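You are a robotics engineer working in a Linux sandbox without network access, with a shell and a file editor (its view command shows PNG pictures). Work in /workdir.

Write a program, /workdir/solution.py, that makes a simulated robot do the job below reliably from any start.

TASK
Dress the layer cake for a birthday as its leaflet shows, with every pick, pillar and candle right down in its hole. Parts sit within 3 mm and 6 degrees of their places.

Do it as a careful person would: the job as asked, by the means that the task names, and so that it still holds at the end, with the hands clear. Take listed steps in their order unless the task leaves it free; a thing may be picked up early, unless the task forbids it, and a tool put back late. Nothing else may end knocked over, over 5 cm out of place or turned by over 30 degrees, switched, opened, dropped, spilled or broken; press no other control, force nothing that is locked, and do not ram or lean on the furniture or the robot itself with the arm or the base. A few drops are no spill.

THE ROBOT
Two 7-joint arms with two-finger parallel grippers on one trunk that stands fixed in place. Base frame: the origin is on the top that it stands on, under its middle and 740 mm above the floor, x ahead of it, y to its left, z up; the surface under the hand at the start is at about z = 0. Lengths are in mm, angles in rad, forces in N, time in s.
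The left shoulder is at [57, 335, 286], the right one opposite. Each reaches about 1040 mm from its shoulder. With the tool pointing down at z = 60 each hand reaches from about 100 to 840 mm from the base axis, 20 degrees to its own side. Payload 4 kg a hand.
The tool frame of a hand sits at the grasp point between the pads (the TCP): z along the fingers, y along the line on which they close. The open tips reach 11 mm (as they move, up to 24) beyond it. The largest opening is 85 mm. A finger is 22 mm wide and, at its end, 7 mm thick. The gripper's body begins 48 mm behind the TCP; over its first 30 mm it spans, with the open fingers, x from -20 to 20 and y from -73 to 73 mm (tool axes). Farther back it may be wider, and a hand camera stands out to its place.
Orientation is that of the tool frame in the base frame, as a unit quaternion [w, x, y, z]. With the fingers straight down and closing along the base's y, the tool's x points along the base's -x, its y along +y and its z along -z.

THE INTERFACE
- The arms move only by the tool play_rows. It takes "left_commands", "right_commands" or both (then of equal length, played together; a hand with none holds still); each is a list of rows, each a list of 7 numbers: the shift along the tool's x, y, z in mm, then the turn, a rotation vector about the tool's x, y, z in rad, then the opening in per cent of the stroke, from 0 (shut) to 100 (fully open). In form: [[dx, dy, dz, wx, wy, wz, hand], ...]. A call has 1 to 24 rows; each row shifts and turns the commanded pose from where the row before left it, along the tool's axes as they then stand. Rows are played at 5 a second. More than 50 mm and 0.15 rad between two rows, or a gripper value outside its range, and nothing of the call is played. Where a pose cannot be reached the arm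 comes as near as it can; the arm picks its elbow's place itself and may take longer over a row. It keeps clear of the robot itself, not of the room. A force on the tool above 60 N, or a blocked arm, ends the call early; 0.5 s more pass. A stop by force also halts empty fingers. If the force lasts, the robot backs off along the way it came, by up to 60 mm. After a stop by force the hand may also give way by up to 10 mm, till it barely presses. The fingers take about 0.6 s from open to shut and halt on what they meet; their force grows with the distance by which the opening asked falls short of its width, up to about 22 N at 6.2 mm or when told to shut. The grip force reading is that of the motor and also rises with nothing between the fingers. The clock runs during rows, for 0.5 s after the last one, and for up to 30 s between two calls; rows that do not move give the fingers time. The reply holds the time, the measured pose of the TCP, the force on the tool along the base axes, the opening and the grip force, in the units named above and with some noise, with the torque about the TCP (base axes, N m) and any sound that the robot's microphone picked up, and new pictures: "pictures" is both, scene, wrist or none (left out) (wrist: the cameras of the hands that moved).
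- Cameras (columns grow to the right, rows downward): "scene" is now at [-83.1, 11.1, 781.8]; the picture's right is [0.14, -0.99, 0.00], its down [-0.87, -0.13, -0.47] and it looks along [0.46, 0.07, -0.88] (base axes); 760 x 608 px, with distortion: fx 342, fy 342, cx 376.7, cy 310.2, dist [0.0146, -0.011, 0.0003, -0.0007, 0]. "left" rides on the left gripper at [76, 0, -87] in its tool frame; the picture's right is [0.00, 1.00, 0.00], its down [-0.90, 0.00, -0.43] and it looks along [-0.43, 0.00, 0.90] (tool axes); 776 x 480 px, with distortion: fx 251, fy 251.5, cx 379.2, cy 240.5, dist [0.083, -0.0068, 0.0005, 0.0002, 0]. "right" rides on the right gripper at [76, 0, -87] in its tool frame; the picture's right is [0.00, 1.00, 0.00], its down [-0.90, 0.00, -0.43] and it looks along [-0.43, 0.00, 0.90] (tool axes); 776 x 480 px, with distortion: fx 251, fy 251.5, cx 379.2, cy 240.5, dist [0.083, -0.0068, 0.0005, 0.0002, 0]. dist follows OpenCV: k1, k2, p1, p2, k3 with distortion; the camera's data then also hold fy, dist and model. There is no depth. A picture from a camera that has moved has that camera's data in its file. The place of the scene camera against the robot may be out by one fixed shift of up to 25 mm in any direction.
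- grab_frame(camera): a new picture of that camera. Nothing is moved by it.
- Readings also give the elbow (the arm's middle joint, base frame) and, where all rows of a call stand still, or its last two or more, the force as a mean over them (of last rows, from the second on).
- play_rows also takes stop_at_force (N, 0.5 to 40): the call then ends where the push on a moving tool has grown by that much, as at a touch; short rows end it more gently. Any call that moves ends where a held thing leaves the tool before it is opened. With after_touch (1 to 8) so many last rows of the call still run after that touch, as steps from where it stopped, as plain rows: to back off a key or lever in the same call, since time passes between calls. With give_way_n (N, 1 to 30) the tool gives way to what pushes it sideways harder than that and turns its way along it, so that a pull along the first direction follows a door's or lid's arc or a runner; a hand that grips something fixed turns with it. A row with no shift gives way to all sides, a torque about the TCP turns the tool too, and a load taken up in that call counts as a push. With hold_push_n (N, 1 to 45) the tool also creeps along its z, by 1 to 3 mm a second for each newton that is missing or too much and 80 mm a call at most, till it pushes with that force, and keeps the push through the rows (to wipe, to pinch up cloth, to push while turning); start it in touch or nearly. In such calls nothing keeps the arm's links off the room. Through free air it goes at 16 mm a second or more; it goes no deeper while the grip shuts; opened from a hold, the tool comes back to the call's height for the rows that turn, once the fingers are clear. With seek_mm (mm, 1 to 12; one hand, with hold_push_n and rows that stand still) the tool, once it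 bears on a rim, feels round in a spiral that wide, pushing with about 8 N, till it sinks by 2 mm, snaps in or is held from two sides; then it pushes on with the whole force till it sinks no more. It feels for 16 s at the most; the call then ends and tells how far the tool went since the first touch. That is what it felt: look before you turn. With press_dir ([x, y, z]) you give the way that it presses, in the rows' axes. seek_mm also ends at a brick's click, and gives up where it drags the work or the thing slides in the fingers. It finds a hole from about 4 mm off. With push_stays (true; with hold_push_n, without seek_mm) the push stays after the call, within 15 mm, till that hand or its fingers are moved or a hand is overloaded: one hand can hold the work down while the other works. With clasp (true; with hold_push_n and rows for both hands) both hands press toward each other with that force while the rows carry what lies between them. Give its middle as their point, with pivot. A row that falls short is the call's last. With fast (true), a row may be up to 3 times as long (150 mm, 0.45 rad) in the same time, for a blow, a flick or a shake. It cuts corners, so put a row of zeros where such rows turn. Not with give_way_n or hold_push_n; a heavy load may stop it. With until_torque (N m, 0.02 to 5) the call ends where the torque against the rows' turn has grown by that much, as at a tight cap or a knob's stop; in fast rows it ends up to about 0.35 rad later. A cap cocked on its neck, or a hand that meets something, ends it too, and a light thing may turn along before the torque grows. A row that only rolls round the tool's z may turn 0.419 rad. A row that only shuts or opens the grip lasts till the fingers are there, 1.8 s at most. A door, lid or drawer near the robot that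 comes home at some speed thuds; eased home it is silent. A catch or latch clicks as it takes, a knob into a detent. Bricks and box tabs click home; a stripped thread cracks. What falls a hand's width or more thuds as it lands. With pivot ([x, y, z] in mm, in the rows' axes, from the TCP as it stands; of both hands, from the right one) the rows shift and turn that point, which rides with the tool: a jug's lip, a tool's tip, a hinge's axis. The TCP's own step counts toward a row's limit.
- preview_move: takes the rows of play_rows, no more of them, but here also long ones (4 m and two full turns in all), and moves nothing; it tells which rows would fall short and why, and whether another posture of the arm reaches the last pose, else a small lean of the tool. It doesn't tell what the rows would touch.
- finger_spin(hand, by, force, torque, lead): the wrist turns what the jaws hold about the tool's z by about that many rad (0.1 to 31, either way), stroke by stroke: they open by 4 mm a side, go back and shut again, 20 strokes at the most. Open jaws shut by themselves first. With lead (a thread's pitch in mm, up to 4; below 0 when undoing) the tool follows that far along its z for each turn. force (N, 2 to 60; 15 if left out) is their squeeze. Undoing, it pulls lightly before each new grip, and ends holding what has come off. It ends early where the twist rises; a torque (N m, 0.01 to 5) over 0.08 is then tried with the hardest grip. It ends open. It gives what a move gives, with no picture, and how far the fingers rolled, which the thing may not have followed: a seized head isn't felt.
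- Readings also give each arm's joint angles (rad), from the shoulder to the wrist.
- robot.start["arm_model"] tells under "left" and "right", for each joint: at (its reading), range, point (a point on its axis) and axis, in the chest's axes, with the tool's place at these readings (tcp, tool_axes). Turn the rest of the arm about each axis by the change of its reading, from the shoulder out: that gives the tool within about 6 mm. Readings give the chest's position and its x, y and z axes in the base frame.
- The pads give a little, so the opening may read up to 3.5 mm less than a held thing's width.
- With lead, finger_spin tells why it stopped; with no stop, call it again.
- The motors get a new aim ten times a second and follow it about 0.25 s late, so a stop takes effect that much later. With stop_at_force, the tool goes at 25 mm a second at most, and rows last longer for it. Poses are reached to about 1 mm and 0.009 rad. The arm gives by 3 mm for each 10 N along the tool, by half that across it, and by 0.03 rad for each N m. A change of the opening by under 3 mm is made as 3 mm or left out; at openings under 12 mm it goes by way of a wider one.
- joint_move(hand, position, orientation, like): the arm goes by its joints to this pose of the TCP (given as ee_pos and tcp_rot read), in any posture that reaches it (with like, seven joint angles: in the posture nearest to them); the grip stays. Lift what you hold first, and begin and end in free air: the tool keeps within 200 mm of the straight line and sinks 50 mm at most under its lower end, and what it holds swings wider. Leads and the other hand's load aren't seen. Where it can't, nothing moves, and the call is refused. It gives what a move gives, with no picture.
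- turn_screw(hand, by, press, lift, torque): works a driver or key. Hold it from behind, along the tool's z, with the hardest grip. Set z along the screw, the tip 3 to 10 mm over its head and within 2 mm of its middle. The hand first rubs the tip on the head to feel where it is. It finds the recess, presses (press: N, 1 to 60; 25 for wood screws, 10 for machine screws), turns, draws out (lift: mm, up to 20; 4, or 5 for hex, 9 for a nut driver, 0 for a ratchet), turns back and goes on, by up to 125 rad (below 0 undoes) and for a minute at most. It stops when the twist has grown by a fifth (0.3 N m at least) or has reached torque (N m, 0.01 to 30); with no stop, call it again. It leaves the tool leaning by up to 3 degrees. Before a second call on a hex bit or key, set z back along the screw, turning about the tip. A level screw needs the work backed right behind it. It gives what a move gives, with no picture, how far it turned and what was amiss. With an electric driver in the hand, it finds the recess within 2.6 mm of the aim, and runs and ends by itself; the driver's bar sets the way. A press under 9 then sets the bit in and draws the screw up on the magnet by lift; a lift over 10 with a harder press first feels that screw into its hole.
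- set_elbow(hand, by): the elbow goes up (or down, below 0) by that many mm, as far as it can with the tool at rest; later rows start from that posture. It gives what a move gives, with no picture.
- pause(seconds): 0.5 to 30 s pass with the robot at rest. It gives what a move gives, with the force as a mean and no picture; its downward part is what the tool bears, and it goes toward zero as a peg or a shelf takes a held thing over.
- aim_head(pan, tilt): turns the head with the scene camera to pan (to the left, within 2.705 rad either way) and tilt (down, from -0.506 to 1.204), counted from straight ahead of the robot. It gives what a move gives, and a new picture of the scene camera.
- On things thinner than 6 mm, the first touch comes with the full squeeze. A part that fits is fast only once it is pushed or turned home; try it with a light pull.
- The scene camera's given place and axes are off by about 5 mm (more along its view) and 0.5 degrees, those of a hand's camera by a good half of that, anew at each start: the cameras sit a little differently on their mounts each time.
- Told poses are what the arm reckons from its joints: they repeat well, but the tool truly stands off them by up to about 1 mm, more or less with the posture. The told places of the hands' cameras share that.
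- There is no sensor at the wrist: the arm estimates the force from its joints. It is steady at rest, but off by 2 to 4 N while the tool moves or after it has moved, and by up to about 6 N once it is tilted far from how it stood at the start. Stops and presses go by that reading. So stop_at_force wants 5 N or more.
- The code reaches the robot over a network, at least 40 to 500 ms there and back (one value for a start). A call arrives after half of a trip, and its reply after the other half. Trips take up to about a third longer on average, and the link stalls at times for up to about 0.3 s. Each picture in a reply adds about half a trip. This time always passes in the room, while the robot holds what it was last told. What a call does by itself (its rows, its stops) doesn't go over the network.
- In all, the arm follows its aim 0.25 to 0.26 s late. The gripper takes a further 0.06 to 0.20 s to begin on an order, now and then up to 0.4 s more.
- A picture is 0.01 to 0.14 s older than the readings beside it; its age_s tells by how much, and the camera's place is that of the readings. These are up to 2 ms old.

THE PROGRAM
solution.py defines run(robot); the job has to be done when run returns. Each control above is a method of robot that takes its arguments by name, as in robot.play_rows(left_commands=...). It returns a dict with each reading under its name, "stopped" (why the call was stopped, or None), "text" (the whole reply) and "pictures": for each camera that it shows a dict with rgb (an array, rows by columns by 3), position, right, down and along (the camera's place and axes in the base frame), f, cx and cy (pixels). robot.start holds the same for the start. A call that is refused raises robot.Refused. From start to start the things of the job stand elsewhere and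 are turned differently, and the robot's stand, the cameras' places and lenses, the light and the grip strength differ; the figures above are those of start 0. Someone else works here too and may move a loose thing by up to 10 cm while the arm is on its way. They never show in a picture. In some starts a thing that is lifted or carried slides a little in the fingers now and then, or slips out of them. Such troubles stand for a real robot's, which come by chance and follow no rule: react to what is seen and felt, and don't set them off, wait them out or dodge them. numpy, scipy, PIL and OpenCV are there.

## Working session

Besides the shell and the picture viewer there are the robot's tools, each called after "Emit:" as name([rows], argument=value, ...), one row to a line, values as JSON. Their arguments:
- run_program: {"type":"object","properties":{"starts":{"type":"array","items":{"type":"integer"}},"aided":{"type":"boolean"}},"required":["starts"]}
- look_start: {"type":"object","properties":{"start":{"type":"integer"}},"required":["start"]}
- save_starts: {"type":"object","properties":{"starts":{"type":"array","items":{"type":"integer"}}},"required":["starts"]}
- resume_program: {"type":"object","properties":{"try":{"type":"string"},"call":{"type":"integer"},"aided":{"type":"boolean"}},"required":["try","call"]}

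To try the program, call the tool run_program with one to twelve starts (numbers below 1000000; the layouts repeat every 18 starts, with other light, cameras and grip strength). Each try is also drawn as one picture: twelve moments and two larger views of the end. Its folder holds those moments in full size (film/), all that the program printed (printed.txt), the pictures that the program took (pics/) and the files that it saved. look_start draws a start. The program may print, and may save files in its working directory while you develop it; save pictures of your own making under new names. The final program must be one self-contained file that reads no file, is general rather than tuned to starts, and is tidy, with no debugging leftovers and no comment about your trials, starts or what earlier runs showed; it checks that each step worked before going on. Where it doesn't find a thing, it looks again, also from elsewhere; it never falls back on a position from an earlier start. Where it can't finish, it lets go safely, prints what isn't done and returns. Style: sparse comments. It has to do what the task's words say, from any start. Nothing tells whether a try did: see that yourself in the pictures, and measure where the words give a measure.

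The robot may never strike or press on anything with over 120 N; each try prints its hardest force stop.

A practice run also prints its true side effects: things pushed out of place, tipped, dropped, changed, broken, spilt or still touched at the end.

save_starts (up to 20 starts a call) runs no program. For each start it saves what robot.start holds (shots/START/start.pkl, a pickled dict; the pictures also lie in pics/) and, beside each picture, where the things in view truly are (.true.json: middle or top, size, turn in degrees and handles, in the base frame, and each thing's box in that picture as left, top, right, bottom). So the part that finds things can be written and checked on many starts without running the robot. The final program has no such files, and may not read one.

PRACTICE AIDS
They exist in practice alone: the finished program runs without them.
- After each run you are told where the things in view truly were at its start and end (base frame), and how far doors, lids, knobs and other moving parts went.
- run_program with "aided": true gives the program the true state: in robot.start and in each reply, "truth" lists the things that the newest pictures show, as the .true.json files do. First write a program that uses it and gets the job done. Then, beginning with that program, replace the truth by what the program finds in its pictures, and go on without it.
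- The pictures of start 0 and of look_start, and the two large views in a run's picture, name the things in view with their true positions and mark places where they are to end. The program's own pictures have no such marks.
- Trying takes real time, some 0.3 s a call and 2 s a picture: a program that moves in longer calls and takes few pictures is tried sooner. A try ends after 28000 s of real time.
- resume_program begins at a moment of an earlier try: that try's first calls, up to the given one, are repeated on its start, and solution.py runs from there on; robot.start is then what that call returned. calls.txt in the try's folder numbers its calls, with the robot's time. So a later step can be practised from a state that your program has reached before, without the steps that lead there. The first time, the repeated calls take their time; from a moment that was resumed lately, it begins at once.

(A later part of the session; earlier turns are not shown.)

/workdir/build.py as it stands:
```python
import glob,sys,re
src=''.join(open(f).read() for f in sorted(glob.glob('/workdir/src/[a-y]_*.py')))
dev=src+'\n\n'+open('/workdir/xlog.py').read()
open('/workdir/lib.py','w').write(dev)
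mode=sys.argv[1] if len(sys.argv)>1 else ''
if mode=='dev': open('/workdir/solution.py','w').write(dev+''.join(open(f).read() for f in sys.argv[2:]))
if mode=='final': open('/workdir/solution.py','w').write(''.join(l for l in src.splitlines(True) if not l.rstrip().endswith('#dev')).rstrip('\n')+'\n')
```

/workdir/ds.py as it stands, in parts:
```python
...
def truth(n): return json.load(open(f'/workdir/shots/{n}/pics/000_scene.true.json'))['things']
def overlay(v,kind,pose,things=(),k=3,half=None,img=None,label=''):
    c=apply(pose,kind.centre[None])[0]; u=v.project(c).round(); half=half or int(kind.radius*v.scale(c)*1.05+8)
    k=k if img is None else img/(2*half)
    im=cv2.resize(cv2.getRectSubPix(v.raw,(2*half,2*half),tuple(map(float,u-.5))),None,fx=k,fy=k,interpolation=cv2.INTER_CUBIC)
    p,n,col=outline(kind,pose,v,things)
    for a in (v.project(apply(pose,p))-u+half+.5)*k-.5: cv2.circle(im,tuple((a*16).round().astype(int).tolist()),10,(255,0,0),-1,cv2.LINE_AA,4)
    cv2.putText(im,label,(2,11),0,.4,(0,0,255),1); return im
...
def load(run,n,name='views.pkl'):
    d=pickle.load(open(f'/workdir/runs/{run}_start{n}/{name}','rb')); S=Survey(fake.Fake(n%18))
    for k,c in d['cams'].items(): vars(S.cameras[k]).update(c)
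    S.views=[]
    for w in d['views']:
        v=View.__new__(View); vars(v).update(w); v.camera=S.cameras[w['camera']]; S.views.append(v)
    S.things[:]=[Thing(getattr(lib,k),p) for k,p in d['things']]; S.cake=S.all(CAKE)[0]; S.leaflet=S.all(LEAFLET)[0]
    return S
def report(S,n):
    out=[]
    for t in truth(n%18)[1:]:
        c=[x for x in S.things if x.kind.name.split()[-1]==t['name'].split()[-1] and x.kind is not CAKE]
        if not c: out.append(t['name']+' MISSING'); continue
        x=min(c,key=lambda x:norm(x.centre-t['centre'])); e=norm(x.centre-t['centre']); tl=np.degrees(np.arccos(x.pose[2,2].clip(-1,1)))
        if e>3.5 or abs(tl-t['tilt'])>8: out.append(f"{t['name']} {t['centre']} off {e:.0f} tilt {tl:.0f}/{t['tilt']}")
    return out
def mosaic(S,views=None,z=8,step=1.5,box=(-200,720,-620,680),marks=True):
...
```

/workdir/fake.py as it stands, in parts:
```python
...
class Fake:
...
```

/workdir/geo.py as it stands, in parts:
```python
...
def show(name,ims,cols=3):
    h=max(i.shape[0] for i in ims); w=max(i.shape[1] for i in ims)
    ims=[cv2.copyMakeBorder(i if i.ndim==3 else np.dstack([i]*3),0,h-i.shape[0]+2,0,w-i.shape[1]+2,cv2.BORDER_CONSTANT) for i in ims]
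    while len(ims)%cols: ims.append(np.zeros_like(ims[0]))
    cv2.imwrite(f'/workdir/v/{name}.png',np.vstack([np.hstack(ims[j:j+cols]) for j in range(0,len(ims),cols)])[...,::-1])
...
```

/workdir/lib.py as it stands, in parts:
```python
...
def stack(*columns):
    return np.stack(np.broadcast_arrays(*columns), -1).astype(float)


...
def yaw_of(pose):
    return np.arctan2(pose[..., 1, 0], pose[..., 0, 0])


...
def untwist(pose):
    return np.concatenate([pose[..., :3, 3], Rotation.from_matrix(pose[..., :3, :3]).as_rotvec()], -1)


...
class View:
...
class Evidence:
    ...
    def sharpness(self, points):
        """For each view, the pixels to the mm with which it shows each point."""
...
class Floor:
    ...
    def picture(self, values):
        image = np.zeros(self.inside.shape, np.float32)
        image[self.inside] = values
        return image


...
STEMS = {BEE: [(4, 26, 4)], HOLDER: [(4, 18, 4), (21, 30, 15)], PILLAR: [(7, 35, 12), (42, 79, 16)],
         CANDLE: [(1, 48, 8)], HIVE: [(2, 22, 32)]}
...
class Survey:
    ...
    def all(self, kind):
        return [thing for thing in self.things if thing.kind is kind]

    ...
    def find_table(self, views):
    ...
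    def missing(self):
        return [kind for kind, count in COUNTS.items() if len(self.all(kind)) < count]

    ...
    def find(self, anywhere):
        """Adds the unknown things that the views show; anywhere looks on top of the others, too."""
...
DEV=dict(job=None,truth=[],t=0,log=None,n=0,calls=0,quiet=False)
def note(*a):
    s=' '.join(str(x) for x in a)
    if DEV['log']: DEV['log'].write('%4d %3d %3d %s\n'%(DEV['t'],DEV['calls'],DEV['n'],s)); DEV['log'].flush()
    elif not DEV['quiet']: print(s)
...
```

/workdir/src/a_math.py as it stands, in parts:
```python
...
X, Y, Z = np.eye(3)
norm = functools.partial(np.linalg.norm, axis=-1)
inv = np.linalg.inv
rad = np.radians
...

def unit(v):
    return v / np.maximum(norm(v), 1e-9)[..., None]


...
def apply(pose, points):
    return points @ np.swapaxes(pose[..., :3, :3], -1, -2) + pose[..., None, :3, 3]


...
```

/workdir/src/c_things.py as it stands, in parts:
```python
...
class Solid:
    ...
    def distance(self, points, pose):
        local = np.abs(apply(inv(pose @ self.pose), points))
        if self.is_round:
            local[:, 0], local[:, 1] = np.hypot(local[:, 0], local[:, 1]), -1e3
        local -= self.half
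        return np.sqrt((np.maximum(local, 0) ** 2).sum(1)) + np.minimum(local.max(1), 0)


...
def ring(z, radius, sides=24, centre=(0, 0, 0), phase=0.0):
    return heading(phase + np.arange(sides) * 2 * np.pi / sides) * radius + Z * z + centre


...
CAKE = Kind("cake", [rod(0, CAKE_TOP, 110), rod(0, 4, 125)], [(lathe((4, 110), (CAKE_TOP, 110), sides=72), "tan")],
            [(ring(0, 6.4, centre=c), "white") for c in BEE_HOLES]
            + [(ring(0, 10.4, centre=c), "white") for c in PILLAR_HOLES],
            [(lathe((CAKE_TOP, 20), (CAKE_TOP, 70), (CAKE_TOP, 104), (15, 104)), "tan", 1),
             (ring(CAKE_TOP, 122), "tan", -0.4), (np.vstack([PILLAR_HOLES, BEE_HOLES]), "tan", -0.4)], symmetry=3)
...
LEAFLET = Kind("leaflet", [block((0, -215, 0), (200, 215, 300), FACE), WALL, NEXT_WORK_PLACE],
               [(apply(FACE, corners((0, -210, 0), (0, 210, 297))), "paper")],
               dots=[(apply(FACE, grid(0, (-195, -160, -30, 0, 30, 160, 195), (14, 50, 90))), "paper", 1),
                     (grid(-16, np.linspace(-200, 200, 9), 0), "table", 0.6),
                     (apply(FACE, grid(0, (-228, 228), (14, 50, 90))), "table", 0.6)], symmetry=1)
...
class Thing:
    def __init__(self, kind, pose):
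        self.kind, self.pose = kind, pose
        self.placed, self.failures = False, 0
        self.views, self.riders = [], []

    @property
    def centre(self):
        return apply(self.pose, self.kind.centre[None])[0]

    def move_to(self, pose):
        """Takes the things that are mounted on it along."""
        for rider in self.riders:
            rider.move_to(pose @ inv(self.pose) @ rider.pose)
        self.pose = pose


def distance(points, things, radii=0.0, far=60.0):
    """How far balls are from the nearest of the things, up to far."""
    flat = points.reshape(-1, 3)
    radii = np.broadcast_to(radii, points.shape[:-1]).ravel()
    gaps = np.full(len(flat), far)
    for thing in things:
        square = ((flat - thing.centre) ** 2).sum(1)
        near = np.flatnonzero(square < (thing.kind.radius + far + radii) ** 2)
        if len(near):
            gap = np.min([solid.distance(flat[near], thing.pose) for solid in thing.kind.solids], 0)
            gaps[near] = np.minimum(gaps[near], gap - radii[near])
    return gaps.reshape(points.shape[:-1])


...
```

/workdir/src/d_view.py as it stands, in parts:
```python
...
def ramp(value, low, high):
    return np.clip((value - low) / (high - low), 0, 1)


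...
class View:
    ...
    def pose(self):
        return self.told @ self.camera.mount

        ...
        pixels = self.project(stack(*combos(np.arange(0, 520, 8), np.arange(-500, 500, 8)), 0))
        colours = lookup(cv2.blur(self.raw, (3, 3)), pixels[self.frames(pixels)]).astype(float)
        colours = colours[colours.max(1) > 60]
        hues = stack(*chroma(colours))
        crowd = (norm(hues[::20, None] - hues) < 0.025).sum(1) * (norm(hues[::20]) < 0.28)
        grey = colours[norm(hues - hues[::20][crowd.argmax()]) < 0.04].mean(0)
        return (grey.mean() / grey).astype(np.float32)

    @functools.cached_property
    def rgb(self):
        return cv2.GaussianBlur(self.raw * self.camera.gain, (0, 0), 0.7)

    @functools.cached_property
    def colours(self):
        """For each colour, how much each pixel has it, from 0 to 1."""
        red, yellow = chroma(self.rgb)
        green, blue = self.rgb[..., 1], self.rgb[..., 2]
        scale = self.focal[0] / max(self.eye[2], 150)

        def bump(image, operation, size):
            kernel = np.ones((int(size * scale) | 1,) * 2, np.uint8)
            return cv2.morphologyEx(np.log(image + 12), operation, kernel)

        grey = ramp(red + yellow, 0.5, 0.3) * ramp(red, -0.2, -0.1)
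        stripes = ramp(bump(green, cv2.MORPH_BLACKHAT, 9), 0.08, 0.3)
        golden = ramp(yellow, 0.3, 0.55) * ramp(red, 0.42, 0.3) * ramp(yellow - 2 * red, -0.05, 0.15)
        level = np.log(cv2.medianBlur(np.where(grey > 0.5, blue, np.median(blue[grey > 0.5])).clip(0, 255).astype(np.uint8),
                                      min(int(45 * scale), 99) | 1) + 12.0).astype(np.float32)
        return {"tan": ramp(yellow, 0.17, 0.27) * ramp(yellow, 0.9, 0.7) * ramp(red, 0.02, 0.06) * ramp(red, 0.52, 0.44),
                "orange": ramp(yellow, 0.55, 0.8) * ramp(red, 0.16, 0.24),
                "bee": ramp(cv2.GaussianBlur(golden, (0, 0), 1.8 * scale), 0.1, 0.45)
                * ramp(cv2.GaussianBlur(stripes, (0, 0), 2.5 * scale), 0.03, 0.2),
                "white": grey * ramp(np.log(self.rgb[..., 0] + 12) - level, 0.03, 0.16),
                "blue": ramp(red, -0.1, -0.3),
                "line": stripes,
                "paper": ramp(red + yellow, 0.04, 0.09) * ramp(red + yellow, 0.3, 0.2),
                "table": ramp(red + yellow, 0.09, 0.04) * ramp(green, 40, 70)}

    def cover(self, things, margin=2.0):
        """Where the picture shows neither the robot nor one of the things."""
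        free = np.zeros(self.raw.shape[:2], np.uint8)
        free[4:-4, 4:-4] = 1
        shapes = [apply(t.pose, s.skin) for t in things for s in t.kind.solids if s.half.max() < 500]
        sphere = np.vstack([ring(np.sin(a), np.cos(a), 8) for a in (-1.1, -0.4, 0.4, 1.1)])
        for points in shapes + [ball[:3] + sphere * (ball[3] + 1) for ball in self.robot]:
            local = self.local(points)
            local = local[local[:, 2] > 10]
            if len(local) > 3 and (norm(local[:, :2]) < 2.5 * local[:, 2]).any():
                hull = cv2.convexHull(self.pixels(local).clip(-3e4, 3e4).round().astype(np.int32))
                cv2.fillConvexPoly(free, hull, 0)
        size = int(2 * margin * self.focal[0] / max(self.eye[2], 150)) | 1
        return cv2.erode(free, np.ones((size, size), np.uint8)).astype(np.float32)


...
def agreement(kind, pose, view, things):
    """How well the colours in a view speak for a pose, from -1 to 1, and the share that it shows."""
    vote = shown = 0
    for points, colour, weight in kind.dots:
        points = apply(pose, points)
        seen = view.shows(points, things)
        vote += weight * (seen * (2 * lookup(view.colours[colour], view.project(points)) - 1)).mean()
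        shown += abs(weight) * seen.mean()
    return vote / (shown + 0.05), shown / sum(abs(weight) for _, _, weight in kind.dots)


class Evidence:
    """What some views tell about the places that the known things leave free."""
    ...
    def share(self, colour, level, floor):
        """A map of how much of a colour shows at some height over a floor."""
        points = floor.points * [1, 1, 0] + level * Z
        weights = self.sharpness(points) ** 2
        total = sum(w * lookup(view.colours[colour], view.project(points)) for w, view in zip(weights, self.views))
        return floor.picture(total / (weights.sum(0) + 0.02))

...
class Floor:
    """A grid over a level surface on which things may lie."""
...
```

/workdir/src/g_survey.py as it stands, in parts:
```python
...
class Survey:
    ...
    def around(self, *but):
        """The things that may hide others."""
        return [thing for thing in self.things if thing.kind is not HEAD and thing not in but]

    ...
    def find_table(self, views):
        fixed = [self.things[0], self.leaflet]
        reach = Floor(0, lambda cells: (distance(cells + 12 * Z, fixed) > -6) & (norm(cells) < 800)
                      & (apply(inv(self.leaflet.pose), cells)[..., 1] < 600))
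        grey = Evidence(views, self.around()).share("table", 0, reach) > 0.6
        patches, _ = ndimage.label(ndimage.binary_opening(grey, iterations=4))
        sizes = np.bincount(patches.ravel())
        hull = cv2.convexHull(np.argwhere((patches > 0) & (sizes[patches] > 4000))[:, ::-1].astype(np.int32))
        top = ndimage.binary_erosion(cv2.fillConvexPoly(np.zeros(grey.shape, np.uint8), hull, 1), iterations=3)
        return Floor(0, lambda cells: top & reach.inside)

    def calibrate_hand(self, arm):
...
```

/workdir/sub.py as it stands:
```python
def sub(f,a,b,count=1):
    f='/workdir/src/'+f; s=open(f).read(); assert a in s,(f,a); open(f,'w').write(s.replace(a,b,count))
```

```bash
cd /workdir; cat >> ds.py <<'EOF'
import glob
def stream(path):
    out=[]
    with open(path,'rb') as f:
        while True:
            try: out.append(pickle.load(f))
            except Exception: return out
def mkview(S,st):
    w=dict(st['view']); v=View.__new__(View); jpg=w.pop('jpg'); name=w.pop('camera'); vars(v).update(w); v.camera=S.cameras[name]; v.raw=cv2.imdecode(jpg,1)[...,::-1].copy(); return v
def load2(run,n,upto=None,fixed=False,first=0,cls=None):
    """state at record upto (inclusive), with views first..upto"""
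    D=stream(f'/workdir/runs/{run}_start{n}/views.pkl'); D=D[:None if upto is None else upto+1]; st=D[-1]
    S=(cls or Survey)(fake.Fake(n%18))
    for k,c in st['cams'].items(): vars(S.cameras[k]).update(c)
    S.views=[mkview(S,d) for d in D[first:]]
    S.things[:]=[]
    for k,p,pl in st['things']:
        if not fixed or k in('TRUNK','HEAD','CAKE','LEAFLET'): S.things.append(Thing(getattr(lib,k),p)); S.things[-1].placed=pl
    if S.all(CAKE): S.cake=S.all(CAKE)[0]; S.leaflet=S.all(LEAFLET)[0]
    for a,d in zip(S.arms,st['arms']):
        a.pose,a.q,a.width,a.grip=d['pose'],d['q'],d['width'],d['grip']; a.held=S.things[d['held']] if d['held'] is not None and not fixed else None
    S.D=D
    return S
EOF
cat > t/f2.py <<'EOF'
import ds; from ds import *
import time,cProfile,pstats,resource
n=int(sys.argv[1]) if (sys:=__import__('sys')) else 0
S=load2('011',n,14,True); 
pr=cProfile.Profile(); pr.enable()
S.table=S.find_table(S.views); t=time.time(); S.find(False); pr.disable(); print(time.time()-t,[k.name for k in S.missing()],report(S,n))
pstats.Stats(pr).sort_stats('cumtime').print_stats(22)
print(resource.getrusage(0).ru_maxrss/1e3)
im=mosaic(S)
xs=np.arange(720,-200,-1.5); ys=np.arange(680,-620,-1.5); P=stack(*np.meshgrid(xs,ys,indexing='ij'))
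ij=np.round((P-[-260,-720])/3).astype(int).clip(0,[339,479]); m=S.table.inside[ij[...,1],ij[...,0]]
im[m^ndimage.binary_erosion(m)]=(0,255,0); show(im) if 0 else cv2.imwrite('/workdir/v/a.png',im[...,::-1])
EOF
python build.py; cd t; python f2.py 62 2>&1 | grep -v cand | cut -c1-150
```

```text
         5107057 function calls (5106962 primitive calls) in 16.550 seconds

   Ordered by: cumulative time
   List reduced from 342 to 22 due to restriction <22>

   ncalls  tottime  percall  cumtime  percall filename:lineno(function)
        1    0.001    0.001   15.448   15.448 /workdir/lib.py:1392(find)
       39    0.034    0.001   13.667    0.350 /workdir/lib.py:1376(resting)
       57    0.027    0.000    9.424    0.165 /workdir/lib.py:763(identify)
       90    0.178    0.002    7.183    0.080 /workdir/lib.py:606(fit)
     1746    0.551    0.000    5.852    0.003 /workdir/lib.py:554(outline)
     2247    0.348    0.000    4.742    0.002 /workdir/lib.py:478(shows)
     2267    0.629    0.000    3.961    0.002 /workdir/lib.py:384(distance)
    51085    3.009    0.000    3.791    0.000 /workdir/lib.py:462(pixels)
      135    0.289    0.002    3.270    0.024 /workdir/lib.py:685(vote)
       10    0.002    0.000    2.796    0.280 /workdir/lib.py:673(__init__)
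      150    0.574    0.004    2.793    0.019 /workdir/lib.py:530(cover)
    10143    0.019    0.000    2.746    0.000 /workdir/lib.py:459(project)
   266697    2.538    0.000    2.538    0.000 {method 'reduce' of 'numpy.ufunc' objects}
    23577    0.579    0.000    2.428    0.000 /workdir/lib.py:255(distance)
       10    0.019    0.002    2.287    0.229 /workdir/lib.py:698(share)
      202    0.131    0.001    1.682    0.008 /workdir/lib.py:676(sharpness)
        9    0.003    0.000    1.609    0.179 /workdir/lib.py:705(spots)
       14    0.001    0.000    1.512    0.108 /workdir/lib.py:1365(seated)
    70811    1.031    0.000    1.141    0.000 /workdir/lib.py:83(apply)
        1    0.001    0.001    1.102    1.102 /workdir/lib.py:1312(find_table)
    77677    0.913    0.000    1.020    0.000 /workdir/lib.py:455(local)


480.432
```

View /workdir/v/a.png

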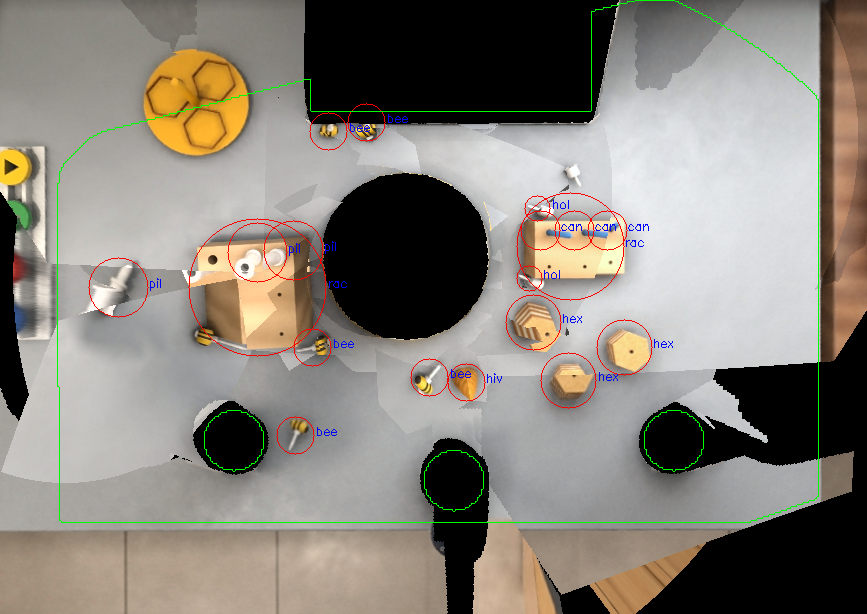

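```bash
cd /workdir; cat > t/e1.py <<'EOF'
from sub import sub
sub('d_view.py','''    @functools.cached_property
    def rgb(self):''','''    @property
    @functools.lru_cache(maxsize=6)
    def rgb(self):''')
sub('d_view.py','''    @functools.cached_property
    def colours(self):
        """For each colour, how much each pixel has it, from 0 to 1."""
''','''    def colour(self, name):
        """How much each pixel has a colour, from 0 to 1."""
        return self.colours[name] / np.float32(255)

    @functools.cached_property
    def colours(self):
''')
sub('d_view.py','''        return {"tan": ramp(yellow''','''        maps = {"tan": ramp(yellow''')
sub('d_view.py','''* ramp(green, 40, 70)}
''','''* ramp(green, 40, 70)}
        return {name: (255 * image).astype(np.uint8) for name, image in maps.items()}
''')
sub('d_view.py','view.colours[colour]','view.colour(colour)',9)
sub('d_view.py','''        shapes = [apply(t.pose, s.skin) for t in things for s in t.kind.solids if s.half.max() < 500]
        sphere = np.vstack([ring(np.sin(a), np.cos(a), 8) for a in (-1.1, -0.4, 0.4, 1.1)])
        for points in shapes + [ball[:3] + sphere * (ball[3] + 1) for ball in self.robot]:
            local = self.local(points)
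            local = local[local[:, 2] > 10]
            if len(local) > 3 and (norm(local[:, :2]) < 2.5 * local[:, 2]).any():
                hull = cv2.convexHull(self.pixels(local).clip(-3e4, 3e4).round().astype(np.int32))
                cv2.fillConvexPoly(free, hull, 0)
''','''        sphere = np.vstack([ring(np.sin(a), np.cos(a), 8) for a in (-1.1, -0.4, 0.4, 1.1)])
        groups = [apply(t.pose, s.skin)[None] for t in things for s in t.kind.solids if s.half.max() < 500]
        for shapes in map(self.local, groups + [self.robot[:, None, :3] + sphere * (self.robot[:, None, 3:] + 1)]):
            ahead, pixels = shapes[..., 2] > 10, self.pixels(shapes).clip(-3e4, 3e4).round().astype(np.int32)
            for i in np.flatnonzero((ahead & (norm(shapes[..., :2]) < 2.5 * shapes[..., 2])).any(1)):
                cv2.fillConvexPoly(free, cv2.convexHull(pixels[i, ahead[i]]), 0)
''')
sub('c_things.py','''        local = np.abs(apply(inv(pose @ self.pose), points))
        if self.is_round:
            local[:, 0], local[:, 1] = np.hypot(local[:, 0], local[:, 1]), -1e3
        local -= self.half
        return np.sqrt((np.maximum(local, 0) ** 2).sum(1)) + np.minimum(local.max(1), 0)
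''','''        pose = pose @ self.pose
        x, y, z = np.abs(pose[:3, :3].T @ (points - pose[:3, 3]).T)
        if self.is_round:
            x, y = np.sqrt(x * x + y * y), -1e3
        x, y, z = x - self.half[0], y - self.half[1], z - self.half[2]
        outside = np.sqrt(np.maximum(x, 0) ** 2 + np.maximum(y, 0) ** 2 + np.maximum(z, 0) ** 2)
        return outside + np.minimum(np.maximum(np.maximum(x, y), z), 0)
''')
sub('c_things.py','''    gaps = np.full(len(flat), far)
    for thing in things:
        square = ((flat - thing.centre) ** 2).sum(1)
        near = np.flatnonzero(square < (thing.kind.radius + far + radii) ** 2)
        if len(near):
''','''    gaps, squares = np.full(len(flat), far), np.einsum("ij,ij->i", flat, flat)
    for thing in things:
        centre = thing.centre
        near = np.flatnonzero(squares - flat @ (2 * centre) + centre @ centre < (thing.kind.radius + far + radii) ** 2)
        if len(near):
''')
sub('c_things.py','return apply(self.pose, self.kind.centre[None])[0]','return self.pose[:3, :3] @ self.kind.centre + self.pose[:3, 3]')
sub('a_math.py','''norm = functools.partial(np.linalg.norm, axis=-1)
''','')
sub('a_math.py','''def unit(v):''','''def norm(v):
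    return np.sqrt(np.einsum("...i,...i", v, v))


def unit(v):''')
sub('g_survey.py','''        fixed = [self.things[0], self.leaflet]
        reach = Floor(0, lambda cells: (distance(cells + 12 * Z, fixed) > -6) & (norm(cells) < 800)
                      & (apply(inv(self.leaflet.pose), cells)[..., 1] < 600))
        grey = Evidence(views, self.around()).share("table", 0, reach) > 0.6
        patches, _ = ndimage.label(ndimage.binary_opening(grey, iterations=4))
        sizes = np.bincount(patches.ravel())
        hull = cv2.convexHull(np.argwhere((patches > 0) & (sizes[patches] > 4000))[:, ::-1].astype(np.int32))
        top = ndimage.binary_erosion(cv2.fillConvexPoly(np.zeros(grey.shape, np.uint8), hull, 1), iterations=3)
        return Floor(0, lambda cells: top & reach.inside)
''','''        """The table's top: a grey rectangle that lies square to the leaflet and reaches to the wall."""
        fixed, square = [self.things[0], self.leaflet], inv(self.leaflet.pose)
        reach = Floor(0, lambda cells: (distance(cells + 12 * Z, fixed) > -6) & (norm(cells) < 850)
                      & (apply(square, cells)[..., 1] < 600))
        grey = Evidence(views, self.around()).share("table", 0, reach) > 0.6
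        patches, _ = ndimage.label(ndimage.binary_opening(grey, iterations=4))
        wide = (patches > 0) & (np.bincount(patches.ravel())[patches] > 4000)
        corner = np.percentile(apply(square, reach.points[wide[reach.inside]])[:, :2], 0.5, axis=0)
        note("  table", corner)  #dev
        return Floor(0, lambda cells: reach.inside & (apply(square, cells)[..., :2] > corner + 4).all(-1))
''')
EOF
python t/e1.py; python build.py; cd t; time python f2.py 62 2>&1 | grep -v cand | cut -c1-150 | head -24; OPENBLAS_NUM_THREADS=1 bash -c 'time python f2.py 62 | tail -1'; python -c "import threadpoolctl"
```

```text
  table [-609.36 -554.88]
         3054200 function calls (3054118 primitive calls) in 12.171 seconds

   Ordered by: cumulative time
   List reduced from 358 to 22 due to restriction <22>

   ncalls  tottime  percall  cumtime  percall filename:lineno(function)
        1    0.001    0.001   11.323   11.323 /workdir/lib.py:1401(find)
       37    0.041    0.001   10.161    0.275 /workdir/lib.py:1385(resting)
       53    0.027    0.001    7.754    0.146 /workdir/lib.py:771(identify)
      108    0.156    0.001    5.345    0.049 /workdir/lib.py:614(fit)
     1890    0.584    0.000    3.890    0.002 /workdir/lib.py:562(outline)
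      149    0.204    0.001    2.990    0.020 /workdir/lib.py:693(vote)
    18111    2.259    0.000    2.704    0.000 /workdir/lib.py:467(pixels)
     2406    0.304    0.000    2.566    0.001 /workdir/lib.py:483(shows)
    10791    0.018    0.000    2.540    0.000 /workdir/lib.py:464(project)
       10    0.021    0.002    2.346    0.235 /workdir/lib.py:706(share)
     2427    0.608    0.000    1.784    0.001 /workdir/lib.py:389(distance)
        9    0.003    0.000    1.651    0.183 /workdir/lib.py:713(spots)
      212    0.160    0.001    1.612    0.008 /workdir/lib.py:684(sharpness)
      215    0.010    0.000    1.087    0.005 {built-in method builtins.sum}
      160    0.018    0.000    1.076    0.007 /workdir/lib.py:710(<genexpr>)
       14    0.001    0.000    0.941    0.067 /workdir/lib.py:1374(seated)
        1    0.002    0.002    0.848    0.848 /workdir/lib.py:1320(find_table)
296.2
real	0m13.800s
user	0m14.772s
sys	0m0.343s

real	0m13.793s
user	0m13.563s
sys	0m0.196s
Traceback (most recent call last):
  File "<string>", line 1, in <module>
    import threadpoolctl
ModuleNotFoundError: No module named 'threadpoolctl'
```

```bash
cd /workdir/t; cat > f3.py <<'EOF'
import sys; import ds; from ds import *
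import time
run=sys.argv[1]
for n in map(int,sys.argv[2:]):
    log=[]; lib.note=lambda *a: log.append(' '.join(map(str,a)))
    S=load2(run,n,None,True)
    S.table=S.find_table(S.views); t=time.time(); S.find(False); print(n,n%18,len(S.views),log[0],round(time.time()-t),[k.name for k in S.missing()],report(S,n),flush=True)
    if S.missing() or report(S,n): print('\n'.join(l for l in log if any(k.name in l for k in S.missing())))
    cv2.imwrite(f'/workdir/v/m{n}.png',mosaic(S)[...,::-1]); lib.View.rgb.fget.cache_clear()
EOF
export OPENBLAS_NUM_THREADS=1; (python f3.py 011 54 56 57 58 59 > o1.txt 2>&1 &  python f3.py 011 60 61 62 63 > o2.txt 2>&1; wait); cat o1.txt o2.txt
```

```text
54 0 16   table [-609.83 -520.69] 11 ['rack', 'bee', 'candle'] ['cake pillar [307.0, 314.0, 50.0] off 99 tilt 91/0', 'honeycomb plate [560.0, 385.0, 37.0] off 32 tilt 0/0', 'candle holder [244.0, -297.0, 8.0] off 45 tilt 81/90', 'birthday candle MISSING', 'hexagon cake [146.0, -93.0, 18.0] off 31 tilt 0/0', 'candle holder [409.0, -283.0, 8.0] off 101 tilt 97/90', 'birthday candle MISSING', 'hexagon cake [164.0, -220.0, 18.0] off 31 tilt 0/0', 'candle holder [202.0, -346.0, 8.0] off 29 tilt 81/90', 'birthday candle MISSING', 'sugar bee [175.0, 102.0, 8.0] off 29 tilt 101/90', 'sugar bee [248.0, 524.0, 8.0] off 135 tilt 90/90']
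  cand rack 0.49 [257. 348.  21.] 1.0
  cand rack 0.21 [ 437. -138.   14.] 1.0
  cand bee 0.68 [ 57. 166.  12.] -0.07
  cand bee 0.66 [176. 131.  12.] -0.18
  cand bee 0.43 [174. 411.   8.] 0.01
  cand bee 0.21 [250. 522.  16.] 0.11
56 2 19   table [-608.74 -551.37] 11 ['bee'] ['sugar bee [264.0, 75.0, 10.0] off 124 tilt 91/95', 'sugar bee [354.0, 355.0, 6.0] off 66 tilt 81/79']
  cand bee 0.6 [210. 187.   7.] -0.02
  cand bee 0.36 [417. 372.  15.] 0.16
  cand bee 0.35 [207. 258.  12.] -0.13
  cand bee 0.29 [265.  71.  11.] 0.4
  cand bee 0.24 [282. 167.  13.] 0.15
57 3 25   table [-610.96 -558.52] 12 ['bee'] ['cake pillar [401.0, 340.0, 11.0] off 4 tilt 91/92', 'candle holder [368.0, -412.0, 8.0] off 129 tilt 90/90', 'sugar bee [305.0, 335.0, 8.0] off 4 tilt 73/90']
  cand bee 0.69 [161. 296.   8.] -0.02
  cand bee 0.68 [142. 190.   8.] -0.03
  cand bee 0.67 [303. 334.  11.] 0.3
  cand bee 0.62 [143.  77.  10.] -0.08
  cand bee 0.56 [274. 342.  12.] -0.01
  cand bee 0.29 [325. 309.  23.] -0.68
58 4 21   table [-608.46 -552.95] 11 ['bee'] ['cake pillar [468.0, 437.0, 11.0] off 6 tilt 92/91', 'candle holder [511.0, -199.0, 8.0] off 55 tilt 84/90', 'candle holder [383.0, -302.0, 8.0] off 1 tilt 77/90', 'sugar bee [262.0, 419.0, 8.0] off 75 tilt 66/90', 'sugar bee [73.0, 210.0, 8.0] off 4 tilt 99/90']
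  cand bee 0.74 [ 72. 210.  12.] -0.16
  cand bee 0.67 [515.  79.  13.] 0.02
  cand bee 0.57 [389. 483.   9.] 0.02
  cand bee 0.53 [201. 350.   8.] -0.05
  cand bee 0.51 [198. 458.  12.] 0.4
  cand bee 0.26 [263. 418.  12.] -0.17
59 5 21   table [-611.11 -553.23] 11 ['pillar'] ['cake pillar [336.0, 210.0, 11.0] off 72 tilt 0/91', 'candle holder [331.0, -178.0, 8.0] off 360 tilt 110/90', 'birthday candle [334.0, -209.0, 36.0] off 4 tilt 0/0', 'candle holder [311.0, -113.0, 9.0] off 296 tilt 110/97', 'candle holder [233.0, -316.0, 8.0] off 509 tilt 110/90']
  cand pillar 0.86 [319. 400.  11.] -0.05
  cand pillar 0.86 [319. 400.  11.] -0.05
  cand pillar 0.85 [319. 400.  12.] -0.04
  cand pillar 0.64 [308. 264.  50.] 1.0
60 6 19   table [-593.33 -571.83] 9 ['hive', 'holder'] ['candle holder [483.0, -190.0, 8.0] off 2 tilt 77/90', 'candle holder [166.0, -315.0, 8.0] off 108 tilt 90/90']
  cand hive 0.21 [ 349. -415.   17.] -0.03
  cand holder 0.57 [ 484. -192.    8.] 0.23
  cand holder 0.46 [ 164. -423.    9.] -0.0
  cand holder 0.3 [ 166. -332.    8.] 0.2
61 7 25   table [-604.7  -477.21] 13 ['bee'] ['hexagon cake [206.0, -117.0, 18.0] off 4 tilt 0/0', 'candle holder [334.0, -90.0, 7.0] off 452 tilt 70/90', 'candle holder [267.0, -364.0, 8.0] off 552 tilt 70/90', 'candle holder [163.0, 37.0, 8.0] off 258 tilt 70/90', 'sugar bee [186.0, 429.0, 8.0] off 3 tilt 71/90']
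  cand bee 0.7 [165. 151.   6.] 0.16
  cand bee 0.63 [329. 443.   8.] 0.02
  cand bee 0.63 [289. 483.   8.] 0.02
  cand bee 0.55 [241. 187.   7.] 0.15
  cand bee 0.49 [187. 429.  11.] 0.33
62 8 25   table [-609.45 -553.52] 13 ['bee'] ['candle holder [456.0, -182.0, 8.0] off 74 tilt 90/90']
  cand bee 0.76 [ 69. 238.   7.] 0.04
  cand bee 0.71 [155.  37.   9.] -0.02
  cand bee 0.46 [523. 187.  24.] -1.0
  cand bee 0.44 [197. 208.  15.] 0.04
  cand bee 0.36 [536. 130.   7.] 0.2
  cand bee 0.34 [216. 362.   8.] 0.05
63 9 19   table [-602.08 -512.12] 11 [] ['birthday candle [364.0, -296.0, 36.0] off 4 tilt 0/0', 'candle holder [422.0, -322.0, 8.0] off 2 tilt 80/90', 'sugar bee [476.0, 115.0, 19.0] off 4 tilt 137/135']
```

```bash
cd /workdir/v; python -c "
import cv2,numpy as np
a=[cv2.imread(f'm{n}.png') for n in (54,59,61,58)]
cv2.imwrite('a.png',np.vstack([np.hstack(a[:2]),np.hstack(a[2:])]))"; cat ../runs/011_start54/log.txt
```

```text
  56  25  14   cand plate 0.36 [559. 414.  36.] 1.0
  56  25  14   cand rack 0.45 [257. 348.  21.] 1.0
  56  25  14   cand rack 0.22 [ 437. -138.   14.] 1.0
  56  25  14   cand hexagon cake 0.64 [ 261. -119.   17.] 1.0
  56  25  14   cand hexagon cake 0.45 [ 164. -189.   18.] 1.0
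  56  25  14   cand hexagon cake 0.44 [146. -62.  18.] 1.0
  56  25  14   cand hive 0.59 [499.  81.  18.] 1.0
  56  25  14   cand hive 0.22 [577. 323.  18.] -0.11
  56  25  14   cand bee 0.53 [176. 131.  12.] -0.13
  56  25  14   cand bee 0.46 [ 57. 166.  12.] -0.07
  56  25  14   cand bee 0.32 [250. 522.  16.] 0.11
  56  25  14   cand pillar 0.77 [387. 270.  12.] -0.01
  56  25  14   cand pillar 0.45 [ 386. -190.   11.] 0.01
  56  25  14   cand pillar 0.44 [ 384. -188.   11.] 0.03
  56  25  14   cand pillar 0.44 [279. 478.  12.] -0.01
  56  25  14   cand pillar 0.44 [ 402. -149.   11.] -0.05
  56  25  14   cand pillar 0.39 [ 406. -155.   11.] -0.01
  56  25  14   cand pillar 0.37 [ 104. -301.   11.] 0.07
  56  25  14   cand pillar 0.29 [ 443. -146.   11.] -0.04
  56  25  14   cand pillar 0.25 [ 23. 380.  11.] -0.02
  56  25  14   cand holder 0.5 [ 203. -317.    8.] 0.16
  56  25  14   cand holder 0.45 [ 439. -187.    9.] -0.1
  56  25  14   cand holder 0.43 [ 409. -123.    7.] 0.2
  56  25  14   cand holder 0.4 [ 360. -212.   13.] -0.19
  56  25  14   cand holder 0.39 [ 102. -291.    8.] 0.2
  56  25  14   cand holder 0.37 [ 374. -177.   12.] -0.28
  56  25  14   cand holder 0.36 [ 392. -216.    8.] 0.31
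  56  25  14   cand holder 0.34 [ 386. -148.    8.] -0.03
  56  25  14   cand holder 0.34 [ 127. -337.    8.] -0.0
  56  25  14   cand holder 0.27 [ 22. 396.   8.] 0.23
  82  28  16   cand bee 0.43 [174. 411.   8.] 0.03
```

View /workdir/v/a.png

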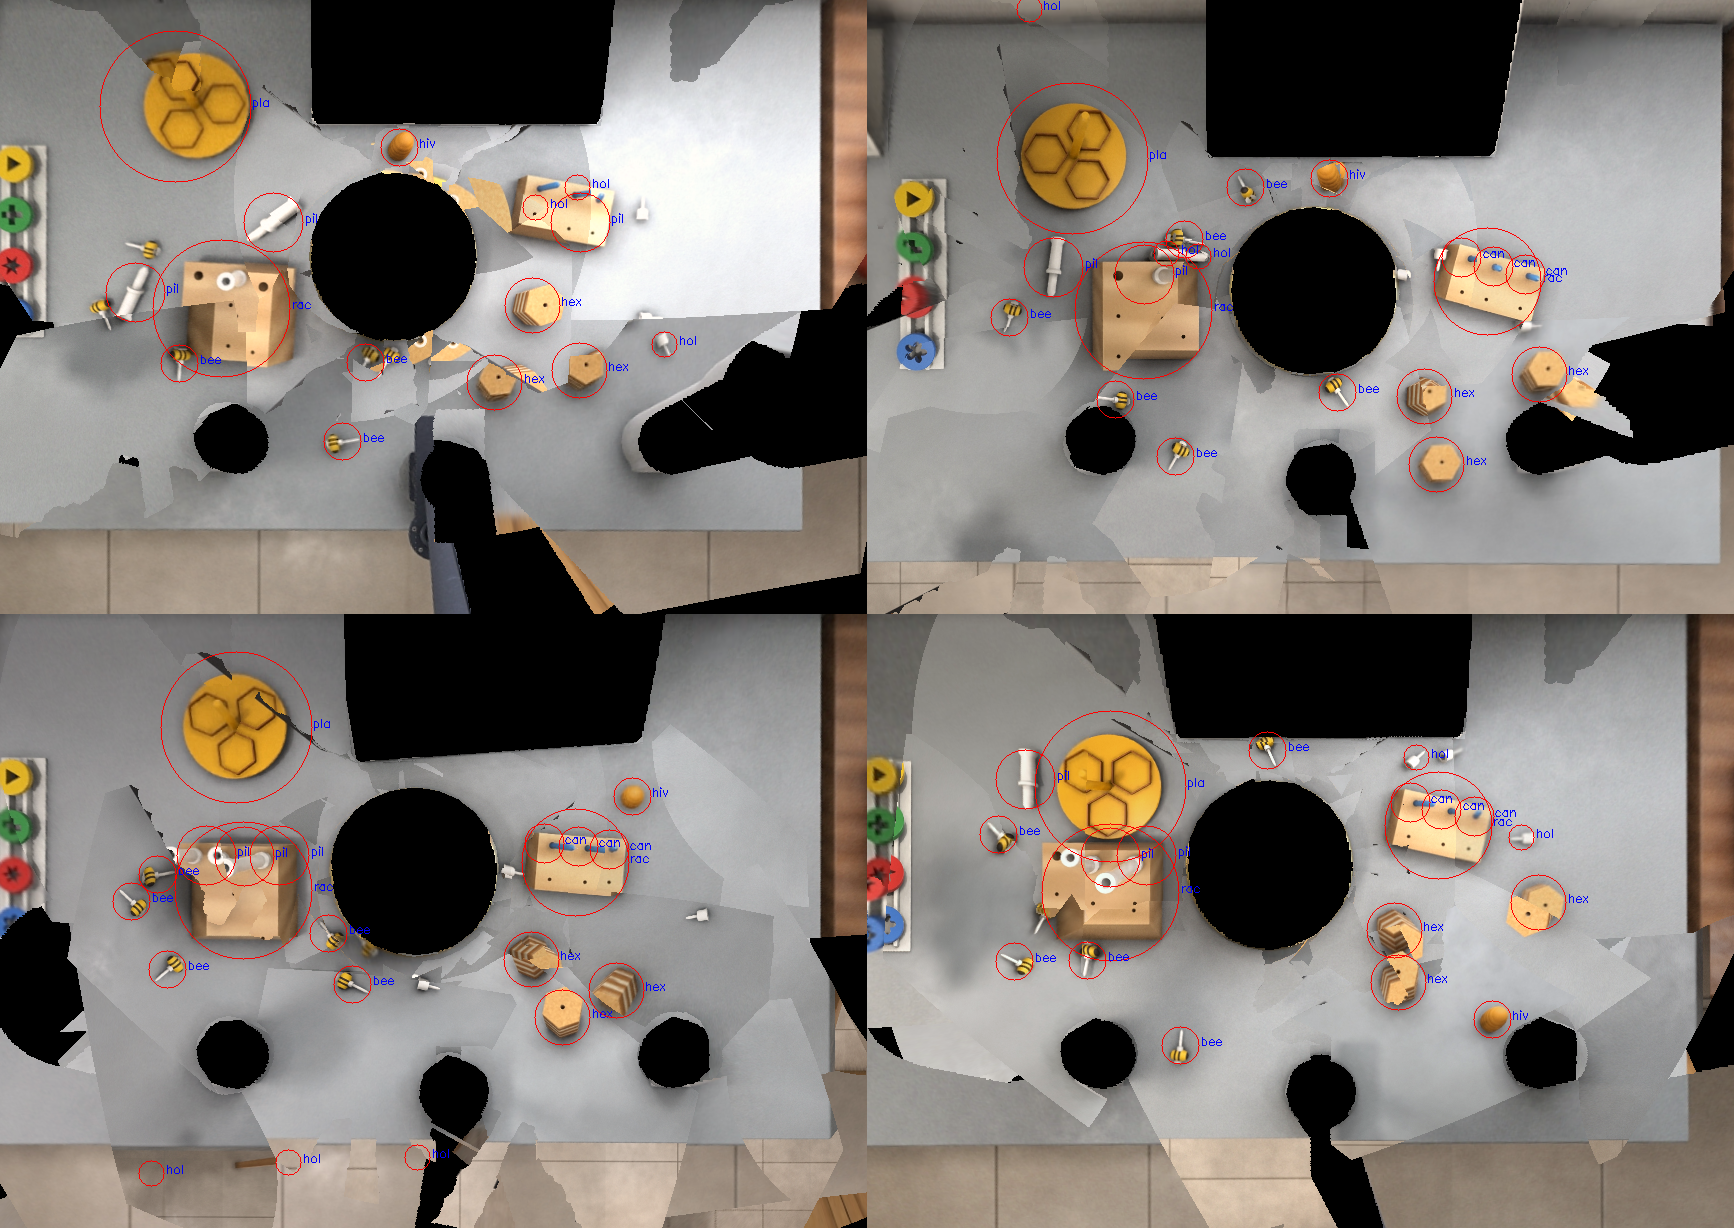

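```bash
cd /workdir/t; cat > f4.py <<'EOF'
from ds import *
S=load2('011',54,None,True)
for c in S.cameras.values(): print(c.name,untwist(c.mount)*[1,1,1,1e3,1e3,1e3],c.gain)
print(S.cake.pose[:3,3],np.degrees(yaw_of(S.cake.pose)),truth(0)[0])
for i,d in enumerate(S.D): print(i,d['view']['camera'],[ (p[:2,3].round(1),round(np.degrees(yaw_of(p)))) for k,p,_ in d['things'] if k=='CAKE'])
ims=[overlay(v,CAKE,S.cake.pose,img=300,label=f'{i} {v.camera.name}') for i,v in enumerate(S.views[:15])]
cv2.imwrite('/workdir/v/a.png',np.vstack([np.hstack(ims[i:i+5]) for i in (0,5,10)])[...,::-1])
EOF
python f4.py
```

```text
scene [-37.62  -4.22  28.83   0.45  -1.17  -0.83] [1.02 1.   0.98]
left [ 0.02  1.35  1.07 -1.48 -1.68  0.27] [1.05 1.   0.96]
right [-0.62  0.24 -2.05  0.22 -1.28 -1.85] [1.03 1.   0.98]
[335.68  90.63   0.  ] -0.11479316141789507 {'name': 'layer cake', 'centre': [335.0, 60.0, 39.0], 'size': [250.0, 250.0, 78.0], 'yaw': -90.0, 'tilt': 0, 'foot_top_z': [0.0, 78.0], 'box': [329, 251, 427, 351]}
0 scene []
1 left []
2 right []
3 scene []
4 left [(array([331.3,  49.7]), -1)]
5 left [(array([335.5,  63.6]), -1)]
6 left [(array([335.5,  63.6]), -1)]
7 left [(array([335.5,  63.6]), -1)]
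8 left [(array([335.5,  63.6]), -1)]
9 right [(array([334.4,  59.3]), 0)]
10 right [(array([336.5,  87.3]), 0)]
11 right [(array([336.5,  87.3]), 0)]
12 right [(array([336.5,  87.3]), 0)]
13 right [(array([336.5,  87.3]), 0)]
14 left [(array([335.7,  90.6]), 0)]
15 scene [(array([335.7,  90.6]), 0)]
```

View /workdir/v/a.png

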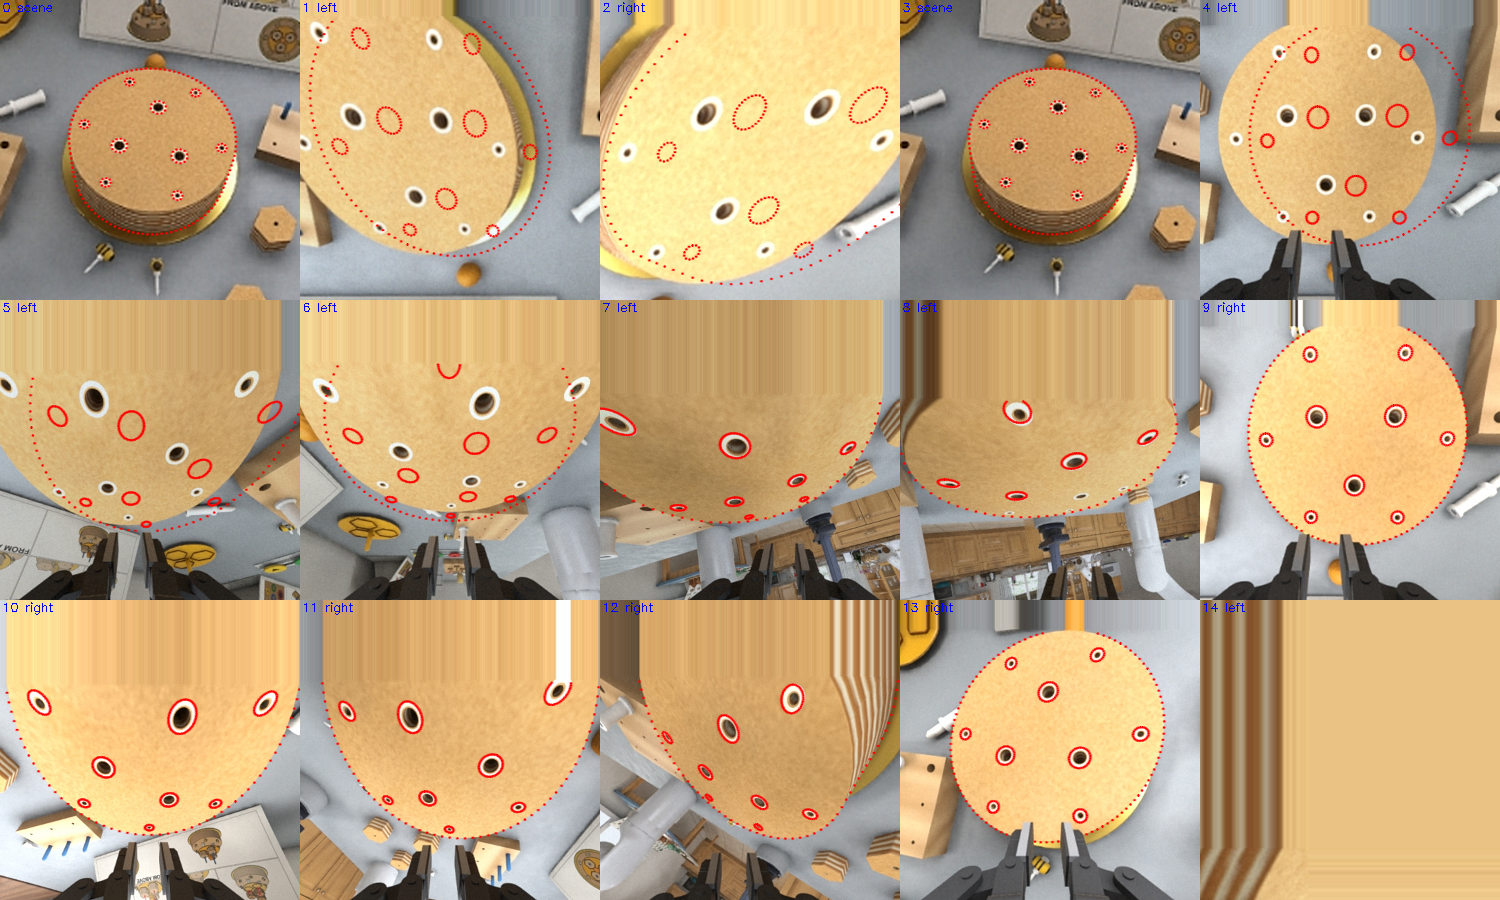

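```bash
cd /workdir/t; cat > f5.py <<'EOF'
from ds import *
import sys
lib.DEV['quiet']=True
ims=[]
for n in map(int,sys.argv[2:]):
    S=load2(sys.argv[1],n,None,False)
    S.table=S.find_table(S.views)
    E=Evidence([v for v in S.views if v.camera.name!='scene'],[t for t in S.around() if t.kind not in STEMS])
    w=E.share('white',8,S.table); b=E.share('bee',9,S.table); sh=S.table.picture(E.sharpness(S.table.points+8*Z).max(0))
    im=np.dstack([w,np.maximum(w,b),np.maximum(w,sh.clip(0,1.2)*.4)])[:,:,::-1]; im=cv2.resize((im.transpose(1,0,2)[::-1,::-1]*255).clip(0,255).astype(np.uint8),None,fx=1.5,fy=1.5)
    for t in truth(n%18):
        if t['name'].split()[-1] in('holder','pillar','bee'): cv2.circle(im,(int((720-t['centre'][1])/2),int((760-t['centre'][0])/2)),12,(0,0,255),1)
    ims.append(im[:480])
cv2.imwrite('/workdir/v/a.png',np.vstack([np.hstack(ims[i:i+2]) for i in range(0,len(ims),2)]))
EOF
python f5.py 011 56 57 58 59 61 62
```

```text
(no output)
```

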